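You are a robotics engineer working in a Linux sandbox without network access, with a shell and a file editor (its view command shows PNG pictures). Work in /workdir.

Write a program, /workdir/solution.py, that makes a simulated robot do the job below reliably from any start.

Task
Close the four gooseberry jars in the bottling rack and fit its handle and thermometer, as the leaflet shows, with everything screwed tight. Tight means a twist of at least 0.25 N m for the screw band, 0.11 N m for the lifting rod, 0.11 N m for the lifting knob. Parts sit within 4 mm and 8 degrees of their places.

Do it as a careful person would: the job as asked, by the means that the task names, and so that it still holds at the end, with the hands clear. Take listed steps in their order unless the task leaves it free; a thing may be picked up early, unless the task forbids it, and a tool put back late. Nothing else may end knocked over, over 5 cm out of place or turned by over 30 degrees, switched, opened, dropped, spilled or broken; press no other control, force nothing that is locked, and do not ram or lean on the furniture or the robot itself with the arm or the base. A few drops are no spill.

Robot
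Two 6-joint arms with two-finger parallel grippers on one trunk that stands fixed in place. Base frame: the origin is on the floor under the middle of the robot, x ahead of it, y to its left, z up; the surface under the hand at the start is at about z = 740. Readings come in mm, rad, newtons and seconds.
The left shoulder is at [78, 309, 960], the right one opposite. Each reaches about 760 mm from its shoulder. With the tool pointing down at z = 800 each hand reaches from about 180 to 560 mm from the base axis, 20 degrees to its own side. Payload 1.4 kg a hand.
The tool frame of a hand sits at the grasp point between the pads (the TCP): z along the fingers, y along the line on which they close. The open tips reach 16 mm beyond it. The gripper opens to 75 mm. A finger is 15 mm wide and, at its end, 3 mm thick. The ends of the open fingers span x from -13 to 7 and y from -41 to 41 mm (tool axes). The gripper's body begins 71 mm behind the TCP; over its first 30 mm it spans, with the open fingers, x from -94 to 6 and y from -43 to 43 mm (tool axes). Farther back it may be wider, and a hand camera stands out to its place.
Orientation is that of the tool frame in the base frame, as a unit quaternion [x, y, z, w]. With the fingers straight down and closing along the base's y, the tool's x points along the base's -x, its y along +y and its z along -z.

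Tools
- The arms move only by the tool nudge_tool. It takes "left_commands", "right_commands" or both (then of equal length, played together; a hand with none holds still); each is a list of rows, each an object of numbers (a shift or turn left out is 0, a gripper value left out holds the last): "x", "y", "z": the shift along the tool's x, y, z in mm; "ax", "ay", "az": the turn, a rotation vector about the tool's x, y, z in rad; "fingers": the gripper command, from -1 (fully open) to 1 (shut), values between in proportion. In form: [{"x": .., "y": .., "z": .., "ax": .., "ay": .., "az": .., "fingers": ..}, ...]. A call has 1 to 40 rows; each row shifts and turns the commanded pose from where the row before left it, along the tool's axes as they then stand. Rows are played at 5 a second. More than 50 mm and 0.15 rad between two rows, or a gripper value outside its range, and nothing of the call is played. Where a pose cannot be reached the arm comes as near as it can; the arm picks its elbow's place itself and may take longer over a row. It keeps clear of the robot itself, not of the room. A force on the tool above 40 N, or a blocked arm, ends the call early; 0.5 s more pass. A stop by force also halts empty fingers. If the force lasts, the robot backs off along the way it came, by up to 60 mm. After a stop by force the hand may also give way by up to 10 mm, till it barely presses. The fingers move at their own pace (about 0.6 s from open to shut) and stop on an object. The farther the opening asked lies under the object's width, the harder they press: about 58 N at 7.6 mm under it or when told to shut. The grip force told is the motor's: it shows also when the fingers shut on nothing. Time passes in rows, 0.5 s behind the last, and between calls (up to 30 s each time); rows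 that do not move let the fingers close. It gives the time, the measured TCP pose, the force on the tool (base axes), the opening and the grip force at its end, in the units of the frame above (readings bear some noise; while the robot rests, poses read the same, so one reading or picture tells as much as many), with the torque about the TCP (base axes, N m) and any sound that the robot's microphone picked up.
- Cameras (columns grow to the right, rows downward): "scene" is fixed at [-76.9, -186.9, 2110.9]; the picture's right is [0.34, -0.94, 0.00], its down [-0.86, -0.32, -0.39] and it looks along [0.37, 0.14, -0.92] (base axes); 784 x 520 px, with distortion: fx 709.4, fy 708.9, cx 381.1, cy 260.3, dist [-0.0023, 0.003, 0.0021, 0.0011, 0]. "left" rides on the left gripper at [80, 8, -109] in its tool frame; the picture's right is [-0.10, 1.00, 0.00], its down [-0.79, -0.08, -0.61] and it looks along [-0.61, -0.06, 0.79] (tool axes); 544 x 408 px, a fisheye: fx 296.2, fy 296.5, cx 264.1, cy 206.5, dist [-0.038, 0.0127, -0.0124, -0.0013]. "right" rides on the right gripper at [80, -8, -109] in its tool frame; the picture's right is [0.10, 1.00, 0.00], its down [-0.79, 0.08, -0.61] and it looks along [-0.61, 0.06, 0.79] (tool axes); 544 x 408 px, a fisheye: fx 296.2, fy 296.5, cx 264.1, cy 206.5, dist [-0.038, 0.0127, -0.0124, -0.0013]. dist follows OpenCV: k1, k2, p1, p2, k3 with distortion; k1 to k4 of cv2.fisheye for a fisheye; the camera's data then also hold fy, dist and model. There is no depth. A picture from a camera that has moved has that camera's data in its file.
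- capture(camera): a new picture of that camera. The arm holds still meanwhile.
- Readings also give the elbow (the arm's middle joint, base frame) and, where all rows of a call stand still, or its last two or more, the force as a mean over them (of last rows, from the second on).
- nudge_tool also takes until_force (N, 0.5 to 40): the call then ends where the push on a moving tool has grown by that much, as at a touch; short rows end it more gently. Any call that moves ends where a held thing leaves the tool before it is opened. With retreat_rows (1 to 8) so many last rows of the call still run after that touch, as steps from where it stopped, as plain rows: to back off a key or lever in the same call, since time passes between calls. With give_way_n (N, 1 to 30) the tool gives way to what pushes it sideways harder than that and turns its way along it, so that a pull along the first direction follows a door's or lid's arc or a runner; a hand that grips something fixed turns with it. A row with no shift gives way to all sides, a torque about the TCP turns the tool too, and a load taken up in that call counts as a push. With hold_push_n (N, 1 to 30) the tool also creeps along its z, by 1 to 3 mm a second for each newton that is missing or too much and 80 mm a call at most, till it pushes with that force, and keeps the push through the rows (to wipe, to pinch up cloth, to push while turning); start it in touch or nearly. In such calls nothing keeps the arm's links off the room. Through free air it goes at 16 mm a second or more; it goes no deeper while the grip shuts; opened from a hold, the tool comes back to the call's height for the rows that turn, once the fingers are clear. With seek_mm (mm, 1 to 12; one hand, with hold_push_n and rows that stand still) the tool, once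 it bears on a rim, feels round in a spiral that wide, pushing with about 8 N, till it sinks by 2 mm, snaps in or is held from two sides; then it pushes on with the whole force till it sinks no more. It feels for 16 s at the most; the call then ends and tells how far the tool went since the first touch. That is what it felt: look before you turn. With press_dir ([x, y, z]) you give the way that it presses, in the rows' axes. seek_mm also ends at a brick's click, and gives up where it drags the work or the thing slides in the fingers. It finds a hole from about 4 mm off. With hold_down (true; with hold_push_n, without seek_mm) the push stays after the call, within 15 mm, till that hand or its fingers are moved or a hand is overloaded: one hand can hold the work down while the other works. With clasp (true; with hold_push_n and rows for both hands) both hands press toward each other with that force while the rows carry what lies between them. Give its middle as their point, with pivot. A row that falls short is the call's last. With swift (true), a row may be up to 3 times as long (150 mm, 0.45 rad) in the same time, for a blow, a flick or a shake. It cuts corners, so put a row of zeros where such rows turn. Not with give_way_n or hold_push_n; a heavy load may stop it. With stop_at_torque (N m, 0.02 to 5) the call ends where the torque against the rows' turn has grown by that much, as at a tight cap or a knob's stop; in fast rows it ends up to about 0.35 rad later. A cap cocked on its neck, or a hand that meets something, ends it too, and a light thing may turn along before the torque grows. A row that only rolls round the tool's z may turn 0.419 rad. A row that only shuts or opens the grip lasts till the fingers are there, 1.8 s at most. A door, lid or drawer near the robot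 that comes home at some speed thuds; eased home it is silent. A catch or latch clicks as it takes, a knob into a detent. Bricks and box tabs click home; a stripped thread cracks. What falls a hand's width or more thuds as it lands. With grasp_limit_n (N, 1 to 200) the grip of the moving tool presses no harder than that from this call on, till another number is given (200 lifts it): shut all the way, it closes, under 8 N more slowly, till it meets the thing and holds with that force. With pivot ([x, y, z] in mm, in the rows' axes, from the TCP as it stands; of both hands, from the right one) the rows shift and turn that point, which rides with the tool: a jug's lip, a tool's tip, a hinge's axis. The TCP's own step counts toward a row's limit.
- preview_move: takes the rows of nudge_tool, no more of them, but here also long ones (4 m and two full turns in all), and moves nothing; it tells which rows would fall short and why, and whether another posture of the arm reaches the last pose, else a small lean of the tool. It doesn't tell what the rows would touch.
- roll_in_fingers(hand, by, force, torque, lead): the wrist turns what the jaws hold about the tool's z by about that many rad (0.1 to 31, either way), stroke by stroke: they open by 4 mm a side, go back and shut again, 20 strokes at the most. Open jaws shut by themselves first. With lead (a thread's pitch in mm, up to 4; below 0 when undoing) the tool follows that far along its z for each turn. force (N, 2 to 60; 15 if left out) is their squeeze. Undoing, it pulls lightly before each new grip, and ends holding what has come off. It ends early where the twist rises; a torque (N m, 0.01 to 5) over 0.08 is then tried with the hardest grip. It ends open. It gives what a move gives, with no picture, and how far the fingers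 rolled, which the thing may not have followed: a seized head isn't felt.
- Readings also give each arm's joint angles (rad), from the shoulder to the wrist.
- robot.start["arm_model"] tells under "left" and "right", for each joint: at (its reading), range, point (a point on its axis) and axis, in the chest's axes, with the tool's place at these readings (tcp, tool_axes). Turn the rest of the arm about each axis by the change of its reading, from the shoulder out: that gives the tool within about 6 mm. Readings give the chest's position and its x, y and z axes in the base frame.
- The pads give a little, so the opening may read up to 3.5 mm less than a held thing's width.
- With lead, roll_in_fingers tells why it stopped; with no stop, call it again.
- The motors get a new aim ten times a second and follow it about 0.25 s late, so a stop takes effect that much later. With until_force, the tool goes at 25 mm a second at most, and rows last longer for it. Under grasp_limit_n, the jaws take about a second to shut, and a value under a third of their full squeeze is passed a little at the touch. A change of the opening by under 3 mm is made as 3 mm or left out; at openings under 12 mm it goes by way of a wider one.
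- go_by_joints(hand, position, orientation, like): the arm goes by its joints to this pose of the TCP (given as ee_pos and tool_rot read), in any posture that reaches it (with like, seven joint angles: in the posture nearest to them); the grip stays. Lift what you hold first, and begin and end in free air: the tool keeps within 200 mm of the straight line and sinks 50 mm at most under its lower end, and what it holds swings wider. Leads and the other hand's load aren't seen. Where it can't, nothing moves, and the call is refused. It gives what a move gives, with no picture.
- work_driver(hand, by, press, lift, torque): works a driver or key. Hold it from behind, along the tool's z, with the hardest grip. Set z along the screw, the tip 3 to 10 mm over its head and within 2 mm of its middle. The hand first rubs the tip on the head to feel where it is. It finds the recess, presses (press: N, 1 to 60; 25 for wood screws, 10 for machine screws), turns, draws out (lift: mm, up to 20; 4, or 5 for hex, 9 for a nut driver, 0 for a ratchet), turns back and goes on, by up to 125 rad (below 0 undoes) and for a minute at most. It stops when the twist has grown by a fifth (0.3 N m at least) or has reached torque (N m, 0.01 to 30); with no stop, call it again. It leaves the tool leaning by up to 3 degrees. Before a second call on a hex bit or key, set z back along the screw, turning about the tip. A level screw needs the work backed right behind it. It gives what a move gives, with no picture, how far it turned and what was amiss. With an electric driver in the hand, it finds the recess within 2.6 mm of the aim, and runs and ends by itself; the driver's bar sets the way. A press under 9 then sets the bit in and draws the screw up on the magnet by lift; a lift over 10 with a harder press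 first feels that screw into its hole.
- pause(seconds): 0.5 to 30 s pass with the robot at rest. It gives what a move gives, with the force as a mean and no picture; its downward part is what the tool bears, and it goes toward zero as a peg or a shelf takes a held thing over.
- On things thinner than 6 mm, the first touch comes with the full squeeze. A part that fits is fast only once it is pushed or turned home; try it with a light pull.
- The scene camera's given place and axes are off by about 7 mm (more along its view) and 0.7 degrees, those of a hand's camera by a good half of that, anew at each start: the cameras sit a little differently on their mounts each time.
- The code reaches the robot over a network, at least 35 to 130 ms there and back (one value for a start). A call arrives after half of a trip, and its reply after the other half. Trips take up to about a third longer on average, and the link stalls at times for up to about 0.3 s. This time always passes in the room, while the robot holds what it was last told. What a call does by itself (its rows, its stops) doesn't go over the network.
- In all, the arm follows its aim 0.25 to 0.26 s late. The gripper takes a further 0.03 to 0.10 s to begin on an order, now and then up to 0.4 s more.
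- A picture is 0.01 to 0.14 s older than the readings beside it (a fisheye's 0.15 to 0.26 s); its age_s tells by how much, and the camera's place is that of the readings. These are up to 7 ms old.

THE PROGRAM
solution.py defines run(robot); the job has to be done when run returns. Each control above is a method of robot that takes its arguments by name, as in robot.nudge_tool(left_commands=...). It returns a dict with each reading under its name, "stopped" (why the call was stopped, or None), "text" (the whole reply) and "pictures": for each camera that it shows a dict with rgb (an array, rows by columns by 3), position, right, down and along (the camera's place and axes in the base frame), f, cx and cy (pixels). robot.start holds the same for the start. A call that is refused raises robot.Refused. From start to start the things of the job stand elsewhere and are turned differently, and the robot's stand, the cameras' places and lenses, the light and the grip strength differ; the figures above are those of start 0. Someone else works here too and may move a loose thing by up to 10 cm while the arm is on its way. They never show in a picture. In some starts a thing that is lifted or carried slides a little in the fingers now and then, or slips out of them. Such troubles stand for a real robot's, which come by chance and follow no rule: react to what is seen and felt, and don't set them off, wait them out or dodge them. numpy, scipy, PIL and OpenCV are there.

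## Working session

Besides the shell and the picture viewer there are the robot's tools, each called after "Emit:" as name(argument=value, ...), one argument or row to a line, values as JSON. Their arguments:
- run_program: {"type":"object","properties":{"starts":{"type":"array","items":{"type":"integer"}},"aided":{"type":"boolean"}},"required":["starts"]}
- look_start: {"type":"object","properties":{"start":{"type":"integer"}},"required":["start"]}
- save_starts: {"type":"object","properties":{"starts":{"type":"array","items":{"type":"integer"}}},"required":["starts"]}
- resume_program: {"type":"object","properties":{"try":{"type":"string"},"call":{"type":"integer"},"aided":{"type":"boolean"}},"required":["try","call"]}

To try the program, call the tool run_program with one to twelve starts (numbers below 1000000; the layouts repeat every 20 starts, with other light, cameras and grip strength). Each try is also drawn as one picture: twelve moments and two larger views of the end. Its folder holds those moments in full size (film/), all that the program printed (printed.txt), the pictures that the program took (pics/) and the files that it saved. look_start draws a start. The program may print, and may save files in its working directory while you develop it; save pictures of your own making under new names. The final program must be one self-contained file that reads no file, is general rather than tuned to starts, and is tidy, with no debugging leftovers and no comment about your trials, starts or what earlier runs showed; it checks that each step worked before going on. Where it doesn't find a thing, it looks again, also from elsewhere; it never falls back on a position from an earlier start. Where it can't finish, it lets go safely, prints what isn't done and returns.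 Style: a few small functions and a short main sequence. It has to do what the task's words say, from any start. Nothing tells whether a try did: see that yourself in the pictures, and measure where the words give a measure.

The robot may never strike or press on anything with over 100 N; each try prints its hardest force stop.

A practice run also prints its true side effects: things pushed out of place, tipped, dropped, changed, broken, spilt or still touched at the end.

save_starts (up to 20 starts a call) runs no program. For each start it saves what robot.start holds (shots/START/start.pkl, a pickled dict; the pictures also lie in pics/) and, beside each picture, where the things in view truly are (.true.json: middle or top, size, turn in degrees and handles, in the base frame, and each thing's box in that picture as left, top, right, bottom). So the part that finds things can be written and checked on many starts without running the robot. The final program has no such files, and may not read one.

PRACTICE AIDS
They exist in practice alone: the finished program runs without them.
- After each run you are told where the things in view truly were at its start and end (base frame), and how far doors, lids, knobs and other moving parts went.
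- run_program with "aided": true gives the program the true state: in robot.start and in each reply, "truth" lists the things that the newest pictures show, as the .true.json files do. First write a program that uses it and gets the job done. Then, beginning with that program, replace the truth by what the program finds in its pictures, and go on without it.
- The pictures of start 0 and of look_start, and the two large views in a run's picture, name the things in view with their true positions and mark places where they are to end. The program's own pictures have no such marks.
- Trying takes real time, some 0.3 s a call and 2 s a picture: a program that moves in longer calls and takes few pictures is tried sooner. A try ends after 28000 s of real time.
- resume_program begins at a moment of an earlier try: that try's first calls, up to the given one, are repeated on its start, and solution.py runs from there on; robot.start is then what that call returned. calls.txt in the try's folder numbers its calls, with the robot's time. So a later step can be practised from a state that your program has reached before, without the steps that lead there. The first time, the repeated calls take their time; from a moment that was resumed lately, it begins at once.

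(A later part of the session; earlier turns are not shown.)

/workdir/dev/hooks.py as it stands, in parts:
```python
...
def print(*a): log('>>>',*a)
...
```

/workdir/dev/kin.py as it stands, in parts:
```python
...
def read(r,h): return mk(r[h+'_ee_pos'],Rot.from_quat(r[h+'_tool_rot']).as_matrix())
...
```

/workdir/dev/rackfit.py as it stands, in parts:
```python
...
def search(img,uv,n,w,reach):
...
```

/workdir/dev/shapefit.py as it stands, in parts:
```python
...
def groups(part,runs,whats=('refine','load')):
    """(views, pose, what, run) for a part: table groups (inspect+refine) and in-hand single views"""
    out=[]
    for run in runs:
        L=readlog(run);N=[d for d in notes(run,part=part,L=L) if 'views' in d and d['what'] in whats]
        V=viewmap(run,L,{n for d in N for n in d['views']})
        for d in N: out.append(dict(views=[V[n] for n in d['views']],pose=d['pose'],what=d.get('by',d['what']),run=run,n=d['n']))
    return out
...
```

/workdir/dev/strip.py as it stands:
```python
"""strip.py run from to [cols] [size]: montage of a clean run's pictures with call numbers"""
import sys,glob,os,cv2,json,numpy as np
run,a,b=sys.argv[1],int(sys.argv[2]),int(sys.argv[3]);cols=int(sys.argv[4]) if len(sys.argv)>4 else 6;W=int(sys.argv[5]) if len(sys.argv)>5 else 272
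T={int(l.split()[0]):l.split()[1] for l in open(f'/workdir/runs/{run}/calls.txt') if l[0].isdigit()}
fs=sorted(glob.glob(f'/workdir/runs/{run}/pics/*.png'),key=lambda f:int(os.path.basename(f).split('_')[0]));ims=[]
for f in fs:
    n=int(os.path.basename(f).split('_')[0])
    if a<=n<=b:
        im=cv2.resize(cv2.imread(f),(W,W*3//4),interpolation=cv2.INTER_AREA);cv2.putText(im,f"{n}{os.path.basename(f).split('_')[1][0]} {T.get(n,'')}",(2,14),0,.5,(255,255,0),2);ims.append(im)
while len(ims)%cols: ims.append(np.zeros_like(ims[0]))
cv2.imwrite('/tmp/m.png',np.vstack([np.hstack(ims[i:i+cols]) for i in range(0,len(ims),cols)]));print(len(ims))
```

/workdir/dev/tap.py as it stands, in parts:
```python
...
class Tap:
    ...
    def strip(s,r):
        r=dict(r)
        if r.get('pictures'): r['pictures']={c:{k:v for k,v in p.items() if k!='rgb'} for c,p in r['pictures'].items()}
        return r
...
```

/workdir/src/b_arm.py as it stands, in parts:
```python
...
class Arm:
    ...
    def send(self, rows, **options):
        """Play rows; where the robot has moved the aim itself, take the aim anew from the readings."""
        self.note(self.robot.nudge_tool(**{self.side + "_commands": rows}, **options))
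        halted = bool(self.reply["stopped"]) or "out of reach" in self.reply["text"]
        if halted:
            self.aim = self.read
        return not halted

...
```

View /tmp/m.png

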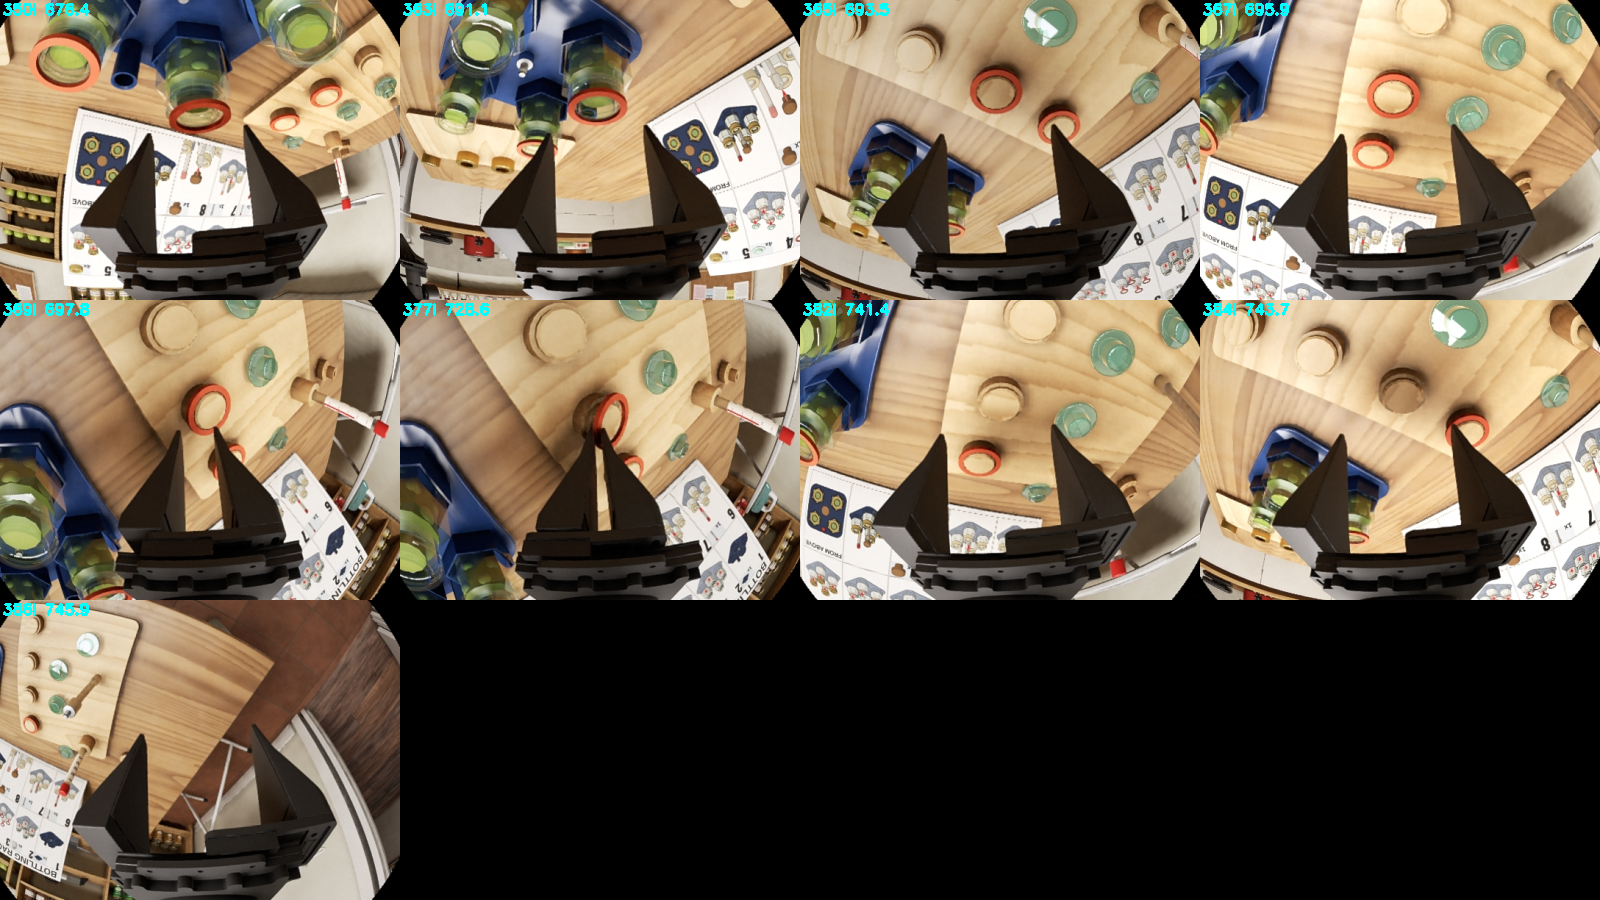

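```bash
cd /workdir && python dev/strip.py 068_start118 245 470 8 240
```

```text
72
```

View /tmp/m.png

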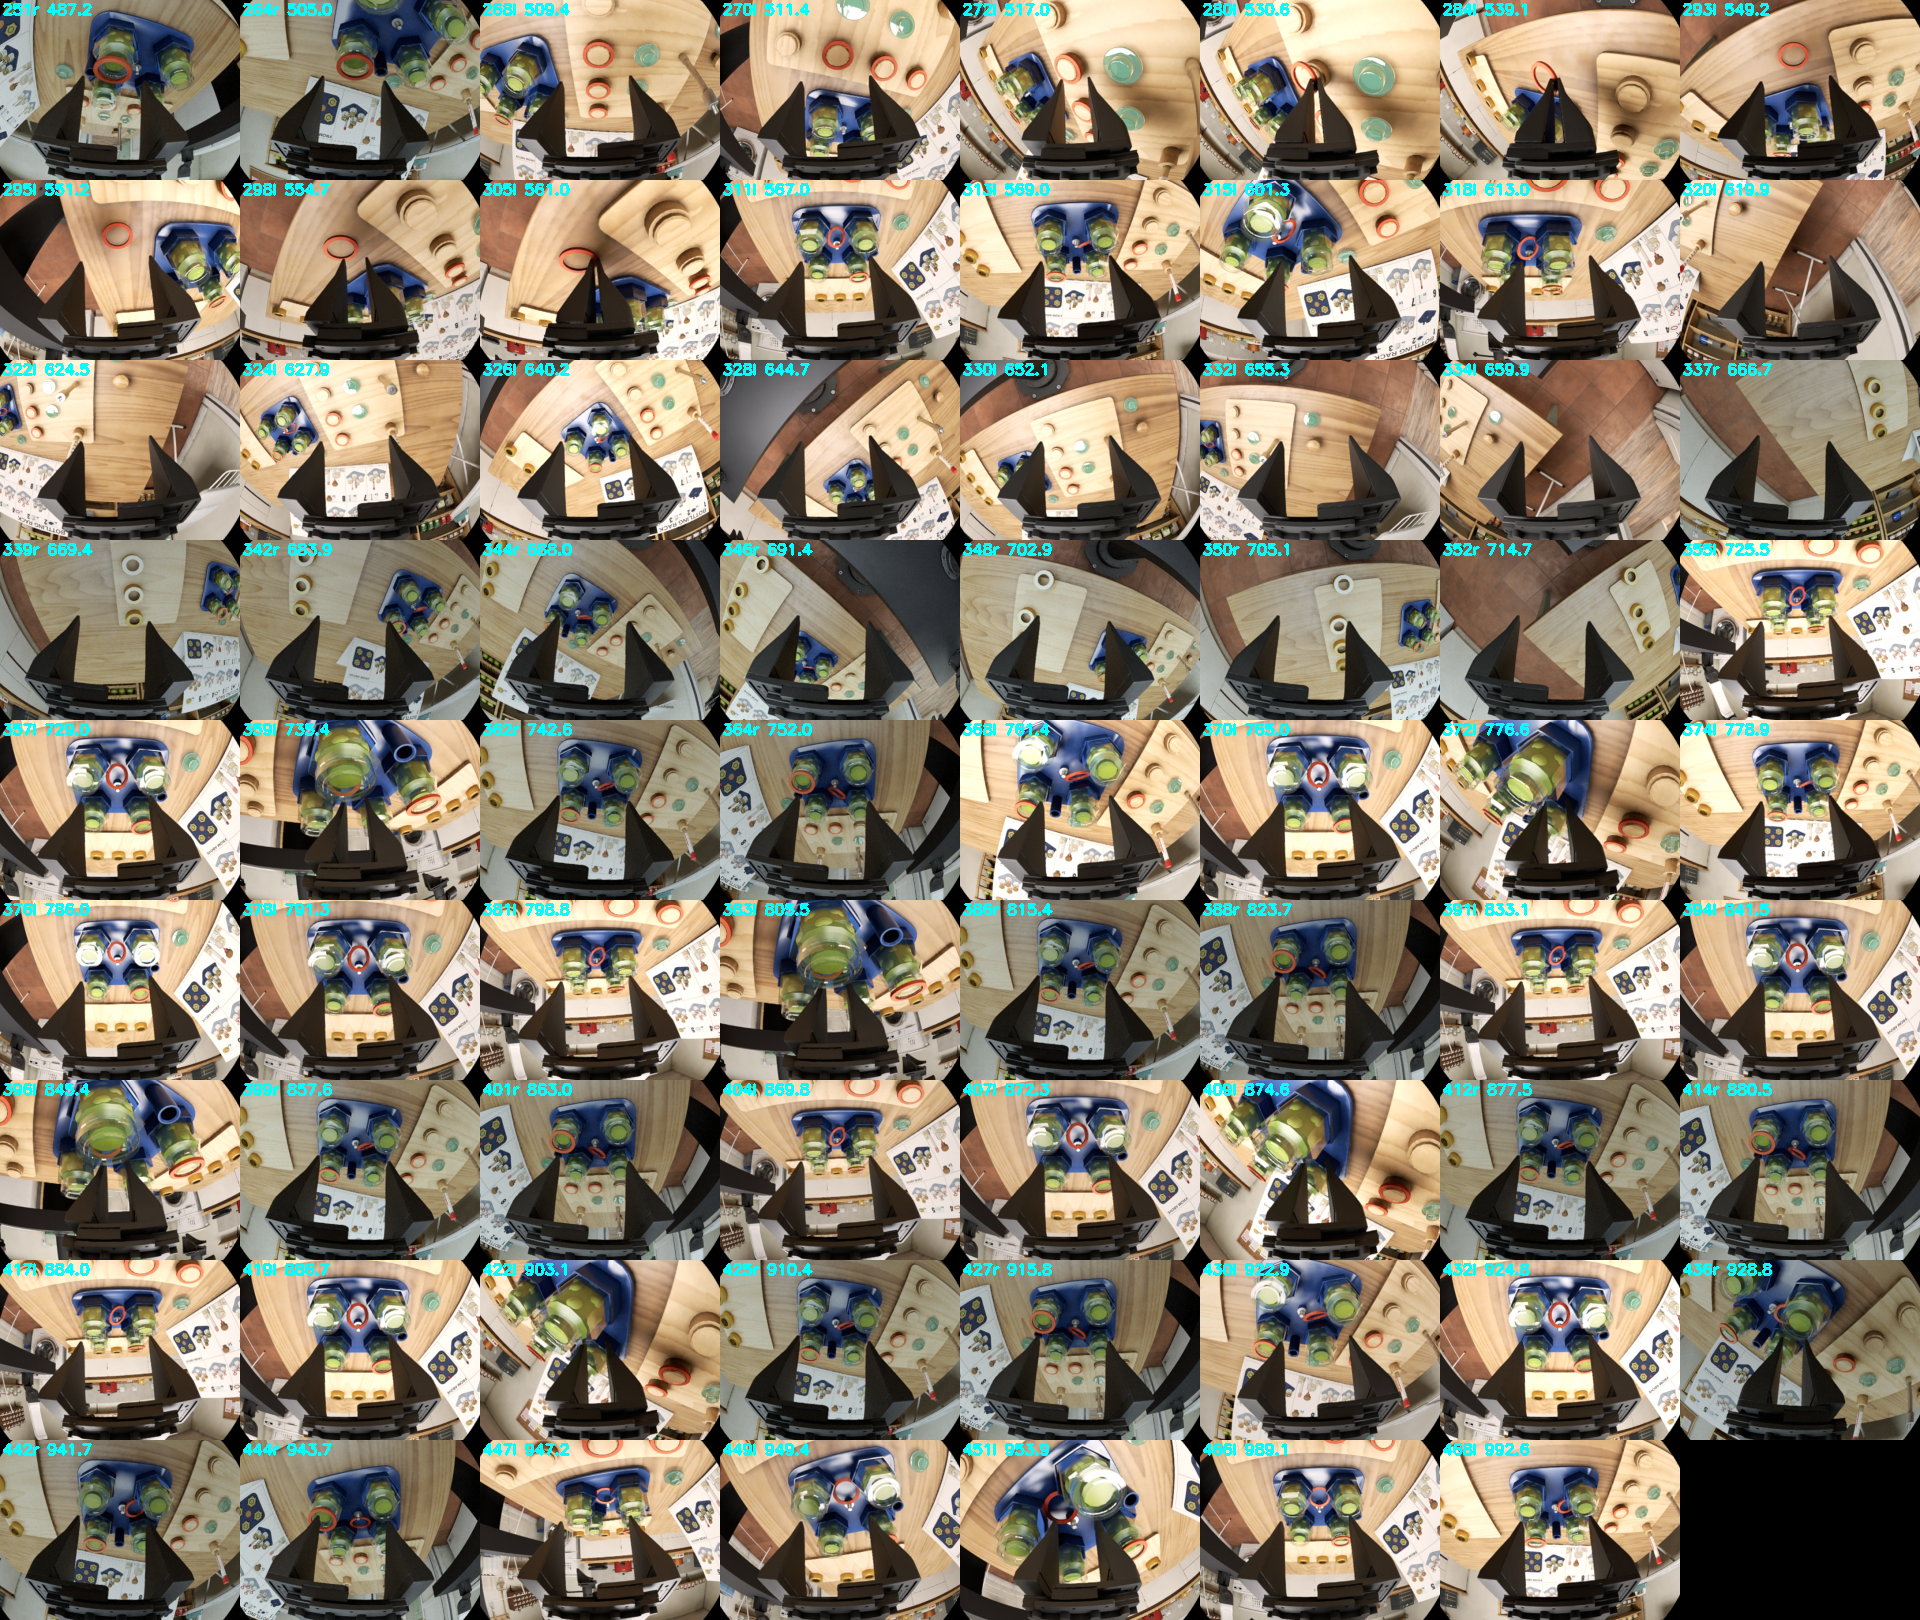

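```bash
cd /workdir && python dev/strip.py 068_start118 470 760 8 240
```

```text
56
```

View /tmp/m.png

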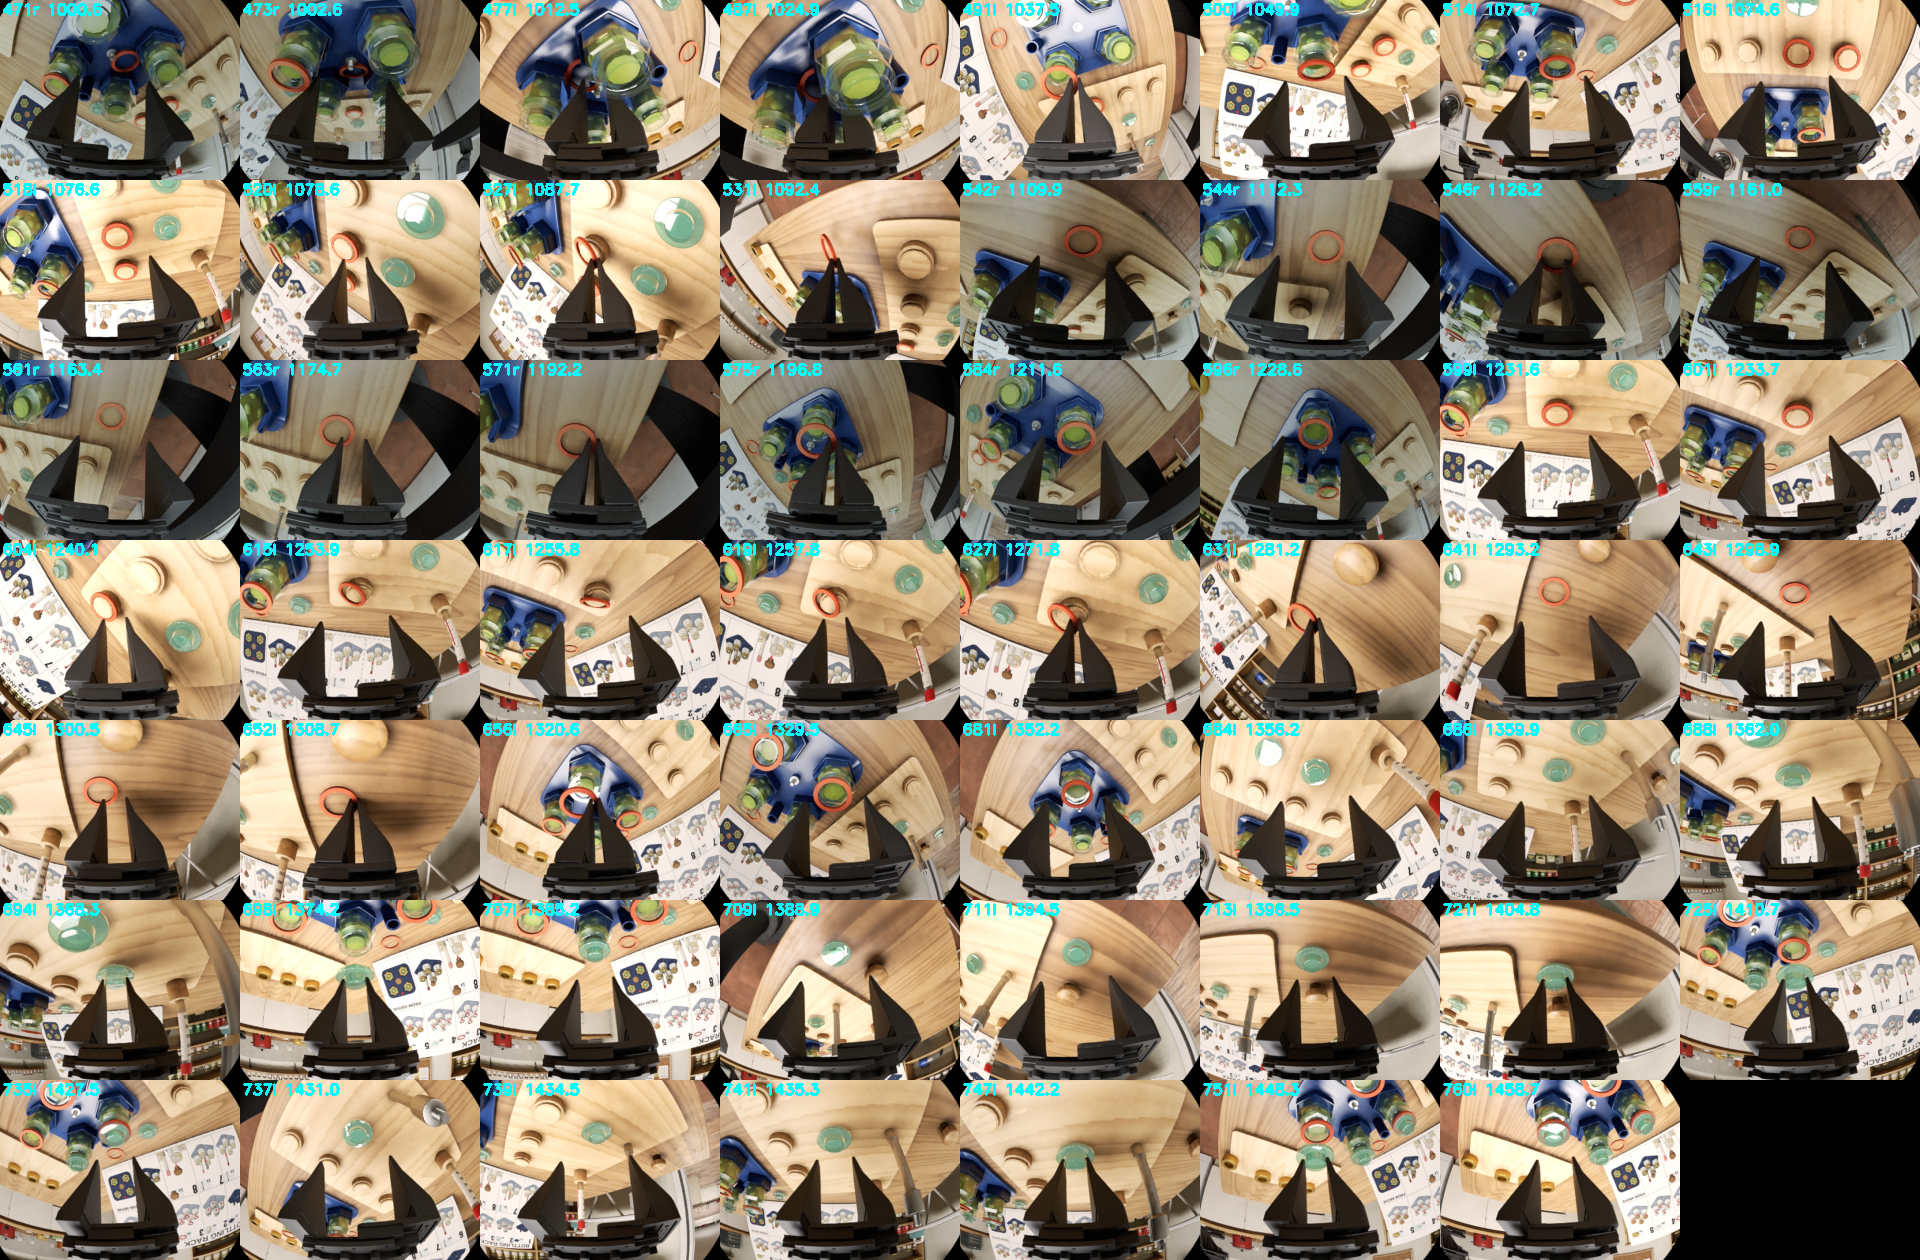

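```bash
cd /workdir && ls runs/068_start117/pics/*.png | xargs -n1 basename | cut -d_ -f1 | sort -n | awk '$1>820 && $1<1120' | tr '\n' ' '; python dev/strip.py 068_start117 935 1010 6 300
```

```text
822 824 826 829 831 833 835 837 839 841 843 846 849 851 853 855 857 859 861 863 865 867 876 880 890 925 927 929 935 939 964 1001 1003 1005 1011 1015 1036 1038 1041 1043 1045 1047 1049 1051 1053 1055 1057 1060 1062 1064 1066 1068 1070 1072 1074 1076 1078 1080 1083 1085 1087 1089 1091 1093 1095 1097 1099 1101 1103 1105 1107 1109 1111 1113 1115 1117 6
```

View /tmp/m.png

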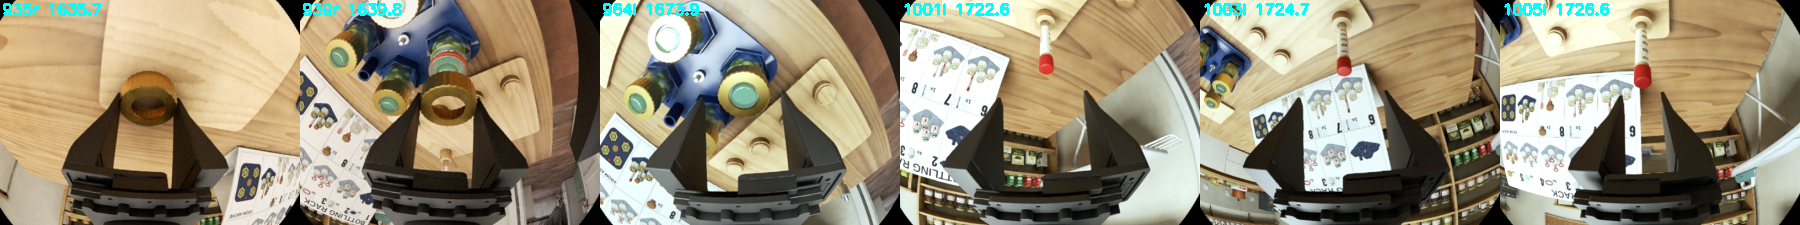

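```bash
cd /workdir && python dev/strip.py 068_start117 1011 1045 3 544; sed -n 1003,1034p runs/068_start117/calls.txt | tr '\n' ';' | sed 's/nudge_tool/n/g'
```

```text
9
1003 1724.7 s n;1004 1724.8 s capture;1005 1726.6 s n;1006 1726.6 s capture;1007 1728.6 s n;1008 1728.7 s capture;1009 1730.8 s n;1010 1730.9 s capture;1011 1732.9 s n;1012 1733.0 s capture;1013 1734.8 s n;1014 1734.8 s capture;1015 1736.6 s n;1016 1736.7 s capture;1017 1738.7 s n;1018 1738.7 s capture;1019 1740.7 s n;1020 1740.8 s capture;1021 1753.6 s n;1022 1758.5 s n;1023 1758.5 s capture;1024 1761.5 s n;1025 1761.6 s capture;1026 1766.4 s n;1027 1766.5 s capture;1028 1768.5 s n;1029 1768.5 s capture;1030 1770.5 s n;1031 1770.6 s capture;1032 1772.6 s n;1033 1772.6 s capture;1034 1774.4 s n;
```

View /tmp/m.png

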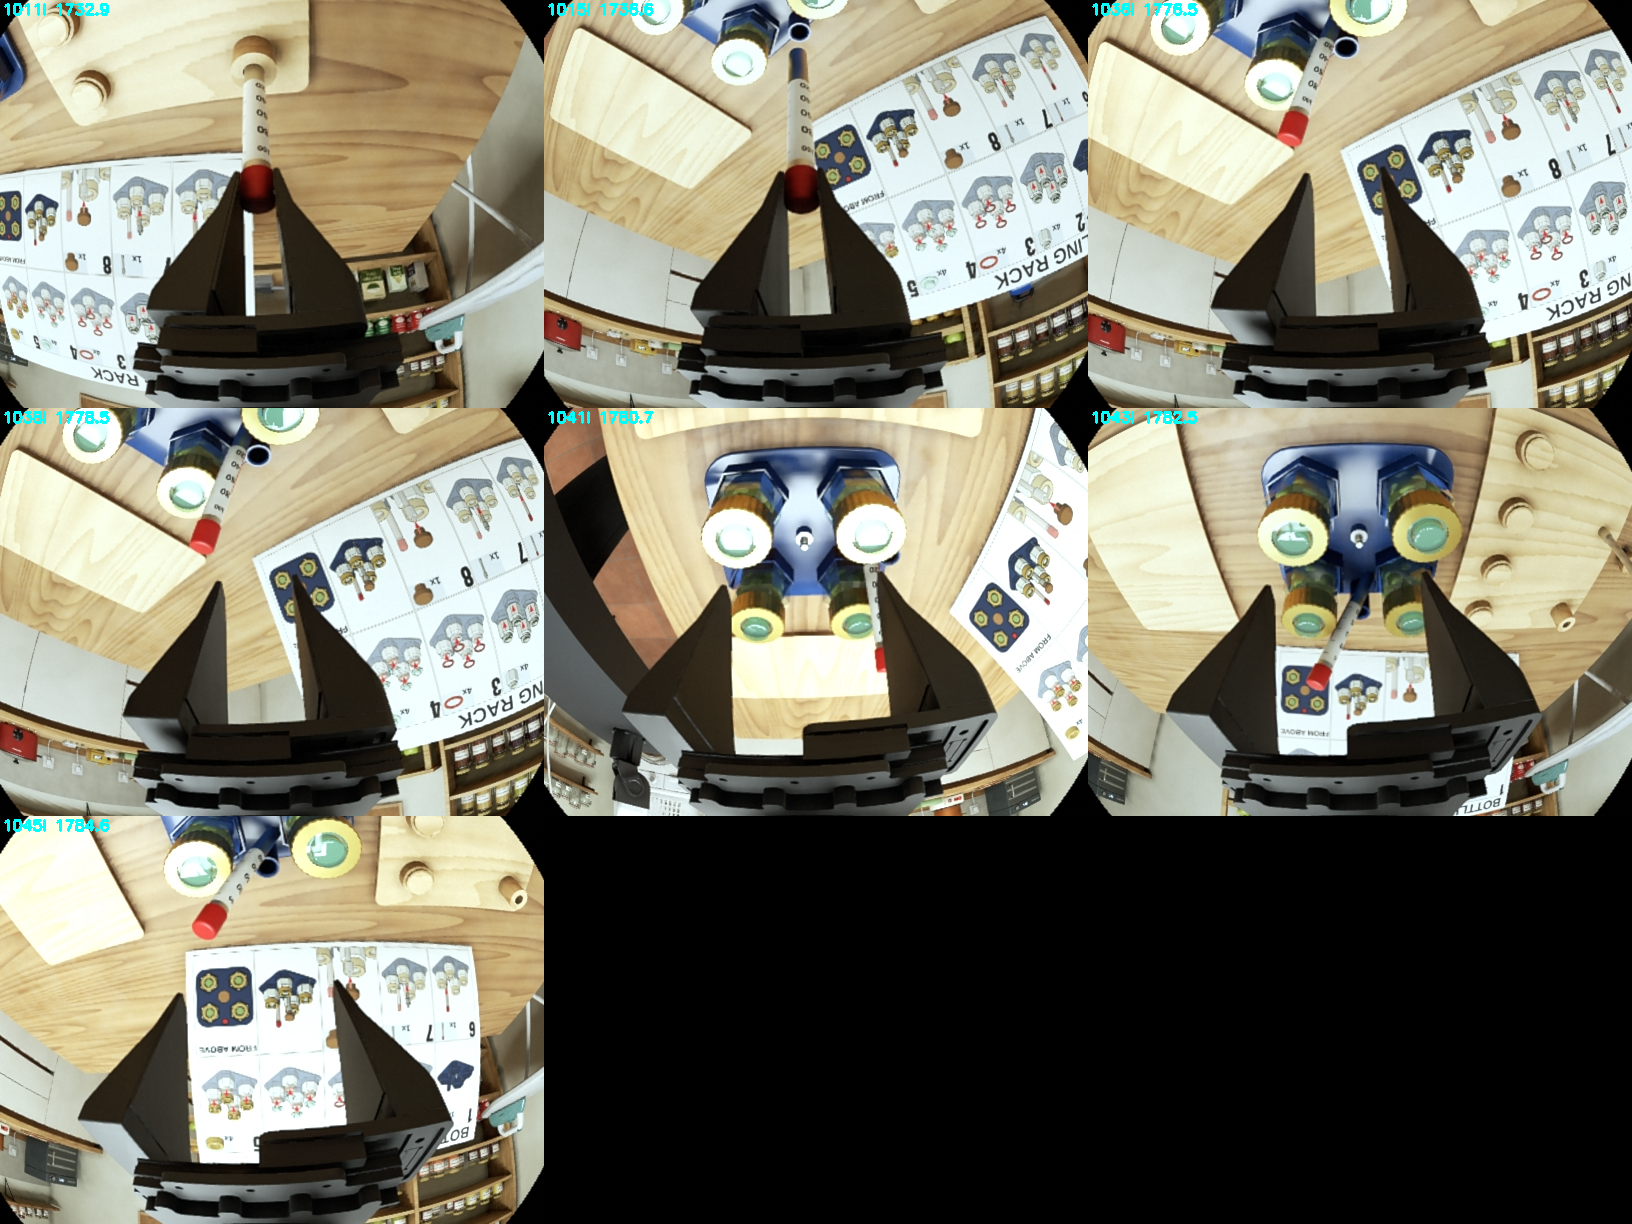

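```bash
cd /workdir && cat > /tmp/a.py <<'EOF'
import glob,re
rows=[]
for d in sorted(glob.glob('/workdir/runs/06[456]_start*')):
    L=open(d+'/trace.txt').read().split('\n');k=''
    for i,l in enumerate(L):
        m=re.search(r'== (\w+)',l)
        if m: k=m.group(1)
        m=re.search(r'leg (\w) hold ([12]) cost (\S+)',l)
        if k=='ring' and m:
            blk=[]
            for x in L[i+1:i+14]:
                blk.append(x)
                if 'PUT DOWN' in x or '>>>' in x: break
            t='\n'.join(blk);ok='PUT DOWN' in t;ins=re.search(r'inspect ring \w (\[.*?\]) lean (\S+)',L[i-1])
            at=re.search(r'at \w pitch (\d+) (\[.*?\])(\[.*?\]) F (\[.*?\])',t);w=re.findall(r'(?:load|let go) w (\S+)',t);st=re.findall(r'! \w+ (.{0,40})',t)
            rows.append((ok and not st,d.split('/')[-1].replace('_start','/'),L[i].split()[0],m.group(1),m.group(2),m.group(3),ins and ins.group(1),ins and ins.group(2),at and at.groups(),w,st,blk[-1][11:60] if not ok else ''))
print(len(rows),sum(r[0] for r in rows))
for r in rows:
    if not r[0]: print(re.sub(r'\s+',' ',' '.join(map(str,r[1:]))).replace("'",'')[:230])
import collections
c=collections.Counter((int(float(r[6].strip('[]').split()[0])//50*50),r[0]) for r in rows if r[6]);print(sorted(c.items()))
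c=collections.Counter((int(r[8][0])//3*3,r[0]) for r in rows if r[8]);print(sorted(c.items()))
EOF
python /tmp/a.py
```

```text
135 105
064/65 375 r 2 3.2 [560.9 34.5 761.3] 0.0 (35, [-0.4 -0.1 -0.1], [-0.3 0.1 -0.1], [-1.8 -0.7 -0.4]) [6.2] [stopped in row 6 (right hand): the held ] >>> Trying again: the right hand was stopped on i
064/66 215 l 1 2.7 [333.4 339.7 762.4] 0.0 (35, [ 0.6 -0.3 0.3], [ 0. -0.3 -0.2], [-0.3 -0.3 1. ]) [0.7] [] >>> Trying again: the fingers did not get the rin
064/66 295 l 1 2.6 [407.5 339.8 762.6] 0.0 (35, [ 0.3 0.2 -0.8], [-0.1 0.3 0.1], [0.5 0.1 0.4]) [0.0] [] >>> Trying again: the fingers did not get the rin
064/67 458 l 2 3.1 [383.6 240.9 762.6] 0.0 (35, [ 0.3 -0.1 0.3], [-0.2 0.2 0.1], [0. 0.9 0.8]) [4.6] [stopped in row 2 (left hand): the held t] >>> Trying again: the ring has slipped.
064/67 607 l 2 2.9 [533.4 239.9 761.5] 0.0 (35, [ 0.8 -0.1 -0.3], [-0. 0.1 0.1], [0.4 0.4 0.7]) [4.8, 3.4] [stopped in row 4 (left hand): the held t] 
064/69 318 l 2 3.1 [485.2 232.2 761.4] 0.0 (36, [ 0.4 -0.3 -0.4], [-0.3 0.2 -0.1], [-1.5 0.7 1.6]) [0.0] [] >>> Trying again: the fingers did not get the rin
064/69 399 l 1 3.2 [557.9 231.4 762.3] 0.0 (35, [-1.1 0.9 -1.8], [ 0.1 0. -0. ], [ 0.7 -1.3 0.3]) [0.0] [stopped in row 5 (left hand): the held t] >>> Trying again: the fingers did not get the rin
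064/70 334 l 2 2.9 [479.8 145.9 761.6] 0.0 (35, [-0.5 -0.3 -0.9], [ 0. 0.2 -0.2], [-1.4 0.8 1.3]) [3.6] [stopped in row 2 (left hand): the held t] >>> Trying again: the ring has slipped.
064/71 403 l 2 3.8 [541.1 127.9 762.3] 0.0 (35, [ 0.8 -0.4 0.3], [-0.1 0.2 0.2], [ 3.4 -0.1 -0.4]) [5.0, 3.3] [] >>> Trying again: the left hand has met something
064/75 471 l 2 3.1 [459.6 259.2 763.1] 0.0 None [] [] >>> Trying again: the left hand has met something
064/75 481 l 1 3.1 [459.3 258.9 762.5] 0.0 (35, [ 1.2 -0.1 0.1], [-0.2 -0.1 -0.1], [ 0.9 -1.5 0.4]) [0.0] [] >>> Trying again: the fingers did not get the rin
064/78 224 l 2 2.7 [334.4 137.9 762.8] 0.0 (35, [-0.8 0.2 0.3], [ 0.3 -0.2 0.1], [-0.8 0.8 0. ]) [0.0] [] >>> Trying again: the fingers did not get the rin
065/81 177 l 2 2.6 [286.2 131. 762.9] 0.0 (35, [ 0.4 0.3 -0.2], [ 0. -0.2 0. ], [1.3 1.2 0.9]) [0.0] [] >>> Trying again: the fingers did not get the rin
065/82 289 r 2 3.1 [456.2 -15.2 767.5] 2.2 (35, [-0.4 -2.3 -2.4], [-0.5 -0.1 0.4], [0.9 2.2 0.2]) [0.0] [] >>> Trying again: the fingers did not get the rin
065/86 184 l 1 2.9 [332.6 339.4 763.2] 0.0 (35, [1. 0.3 0.5], [-0. -0.3 -0.1], [-0.4 0.2 -0.3]) [0.0] [] >>> Trying again: the fingers did not get the rin
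065/87 454 l 2 3.1 [457.8 237.5 762.1] 0.0 (35, [-1.4 0.1 -1.2], [-0.1 0.2 0.4], [1.3 0.3 0. ]) [5.5] [stopped in row 7 (left hand): the held t] >>> Trying again: the left hand was stopped on it
065/90 173 l 2 2.4 [330.5 146.1 762.1] 0.0 (35, [-0.9 -0. -0.5], [0.3 0.3 0. ], [-0.9 0.4 0.4]) [0.0] [] >>> Trying again: the fingers did not get the rin
065/90 374 l 2 2.9 [478.7 147.4 761.2] 0.0 (35, [ 0.6 0.3 -0.8], [ 0.1 -0.3 -0. ], [0.2 0.9 0.6]) [5.0, 2.8] [stopped in row 3 (left hand): the held t] 
065/97 399 l 2 3.0 [286.9 180.1 762.7] 0.0 (35, [-0.7 0. -0.5], [ 0.1 0.1 -0.2], [-0.5 0.5 0.1]) [0.3] [] >>> Trying again: the fingers did not get the rin
065/99 227 l 1 2.8 [332.4 241.1 763.1] 0.0 (35, [0.4 0.7 0.1], [ 0.5 0.2 -0.2], [-0.5 1.5 1.1]) [0.0] [] >>> Trying again: the fingers did not get the rin
065/99 375 l 2 2.9 [481.6 241.5 762.2] 0.0 (35, [-0.1 -0.6 -0.3], [0.2 0.2 0.1], [ 0.2 -0.4 1.4]) [5.0] [stopped in row 2 (left hand): the held t] >>> Trying again: the ring has slipped.
066/101 178 l 2 2.6 [360.5 130.9 762.2] 0.0 (35, [ 1.1 -0.2 -0. ], [ 0.1 -0.2 -0.1], [ 0.8 0.7 -0.1]) [0.0] [] >>> Trying again: the fingers did not get the rin
066/101 262 l 2 2.9 [286.2 131.4 762.9] 0.0 (35, [-0.3 0.7 -0.5], [-0.1 -0. 0.1], [-1.1 0.5 0.5]) [0.0] [] >>> Trying again: the fingers did not get the rin
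066/104 349 l 2 44.4 [349.3 233.9 757.2] 4.8 (36, [-2.1 -1.1 -0.1], [-0.5 0.4 -0.1], [-5.3 2.3 8.1]) [4.0, 4.0] [stopped in row 1 (left hand): the force , None [] ["left hand out of reach, approa] 
066/106 181 l 1 2.9 [333.7 339.4 762.7] 0.0 (35, [-0.2 0.3 -0.1], [ 0.2 -0.2 0. ], [-0.8 0.3 1.3]) [0.0] [] >>> Trying again: the fingers did not get the rin
066/106 260 l 1 3.0 [408.3 340. 762.7] 0.0 (35, [-0. 0.8 -0.3], [ 0.3 0.1 -0.2], [ 3.5 -2.7 -1.7]) [0.0] [] >>> Trying again: the fingers did not get the rin
066/107 204 l 2 3.1 [382.1 240.4 761.9] 0.0 (35, [ 0.2 -0.8 0.2], [-0.1 0.1 0.1], [-1. -0.3 0.9]) [0.0] [] >>> Trying again: the fingers did not get the rin
066/107 348 l 2 3.0 [532.5 239.6 760.3] 0.0 (35, [ 0.5 -0.6 0.5], [-0.3 -0.1 -0.2], [-0.1 0.6 0.8]) [4.6] [stopped in row 2 (left hand): the held t] >>> Trying again: the ring has slipped.
066/108 315 l 2 2.8 [434.8 84.8 762.1] 0.0 (35, [ 0.9 -0.2 -0.1], [ 0.1 -0.3 0.2], [-0.8 0.5 0.7]) [4.2] [stopped in row 2 (left hand): the held t] >>> Trying again: the ring has slipped.
066/109 185 l 2 2.9 [334.7 233.5 762.8] 0.0 (36, [ 1.4 -0.1 0.2], [ 0.1 -0.4 -0.1], [0.3 0.1 0.1]) [0.0] [] >>> Trying again: the fingers did not get the rin
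[((250, False), 3), ((250, True), 6), ((300, False), 8), ((300, True), 11), ((350, False), 3), ((350, True), 14), ((400, False), 3), ((400, True), 21), ((450, False), 8), ((450, True), 19), ((500, False), 3), ((500, True), 15), ((550, False), 2), ((550, True), 11), ((600, True), 8)]
[((33, False), 26), ((33, True), 100), ((36, False), 3), ((36, True), 5)]
```

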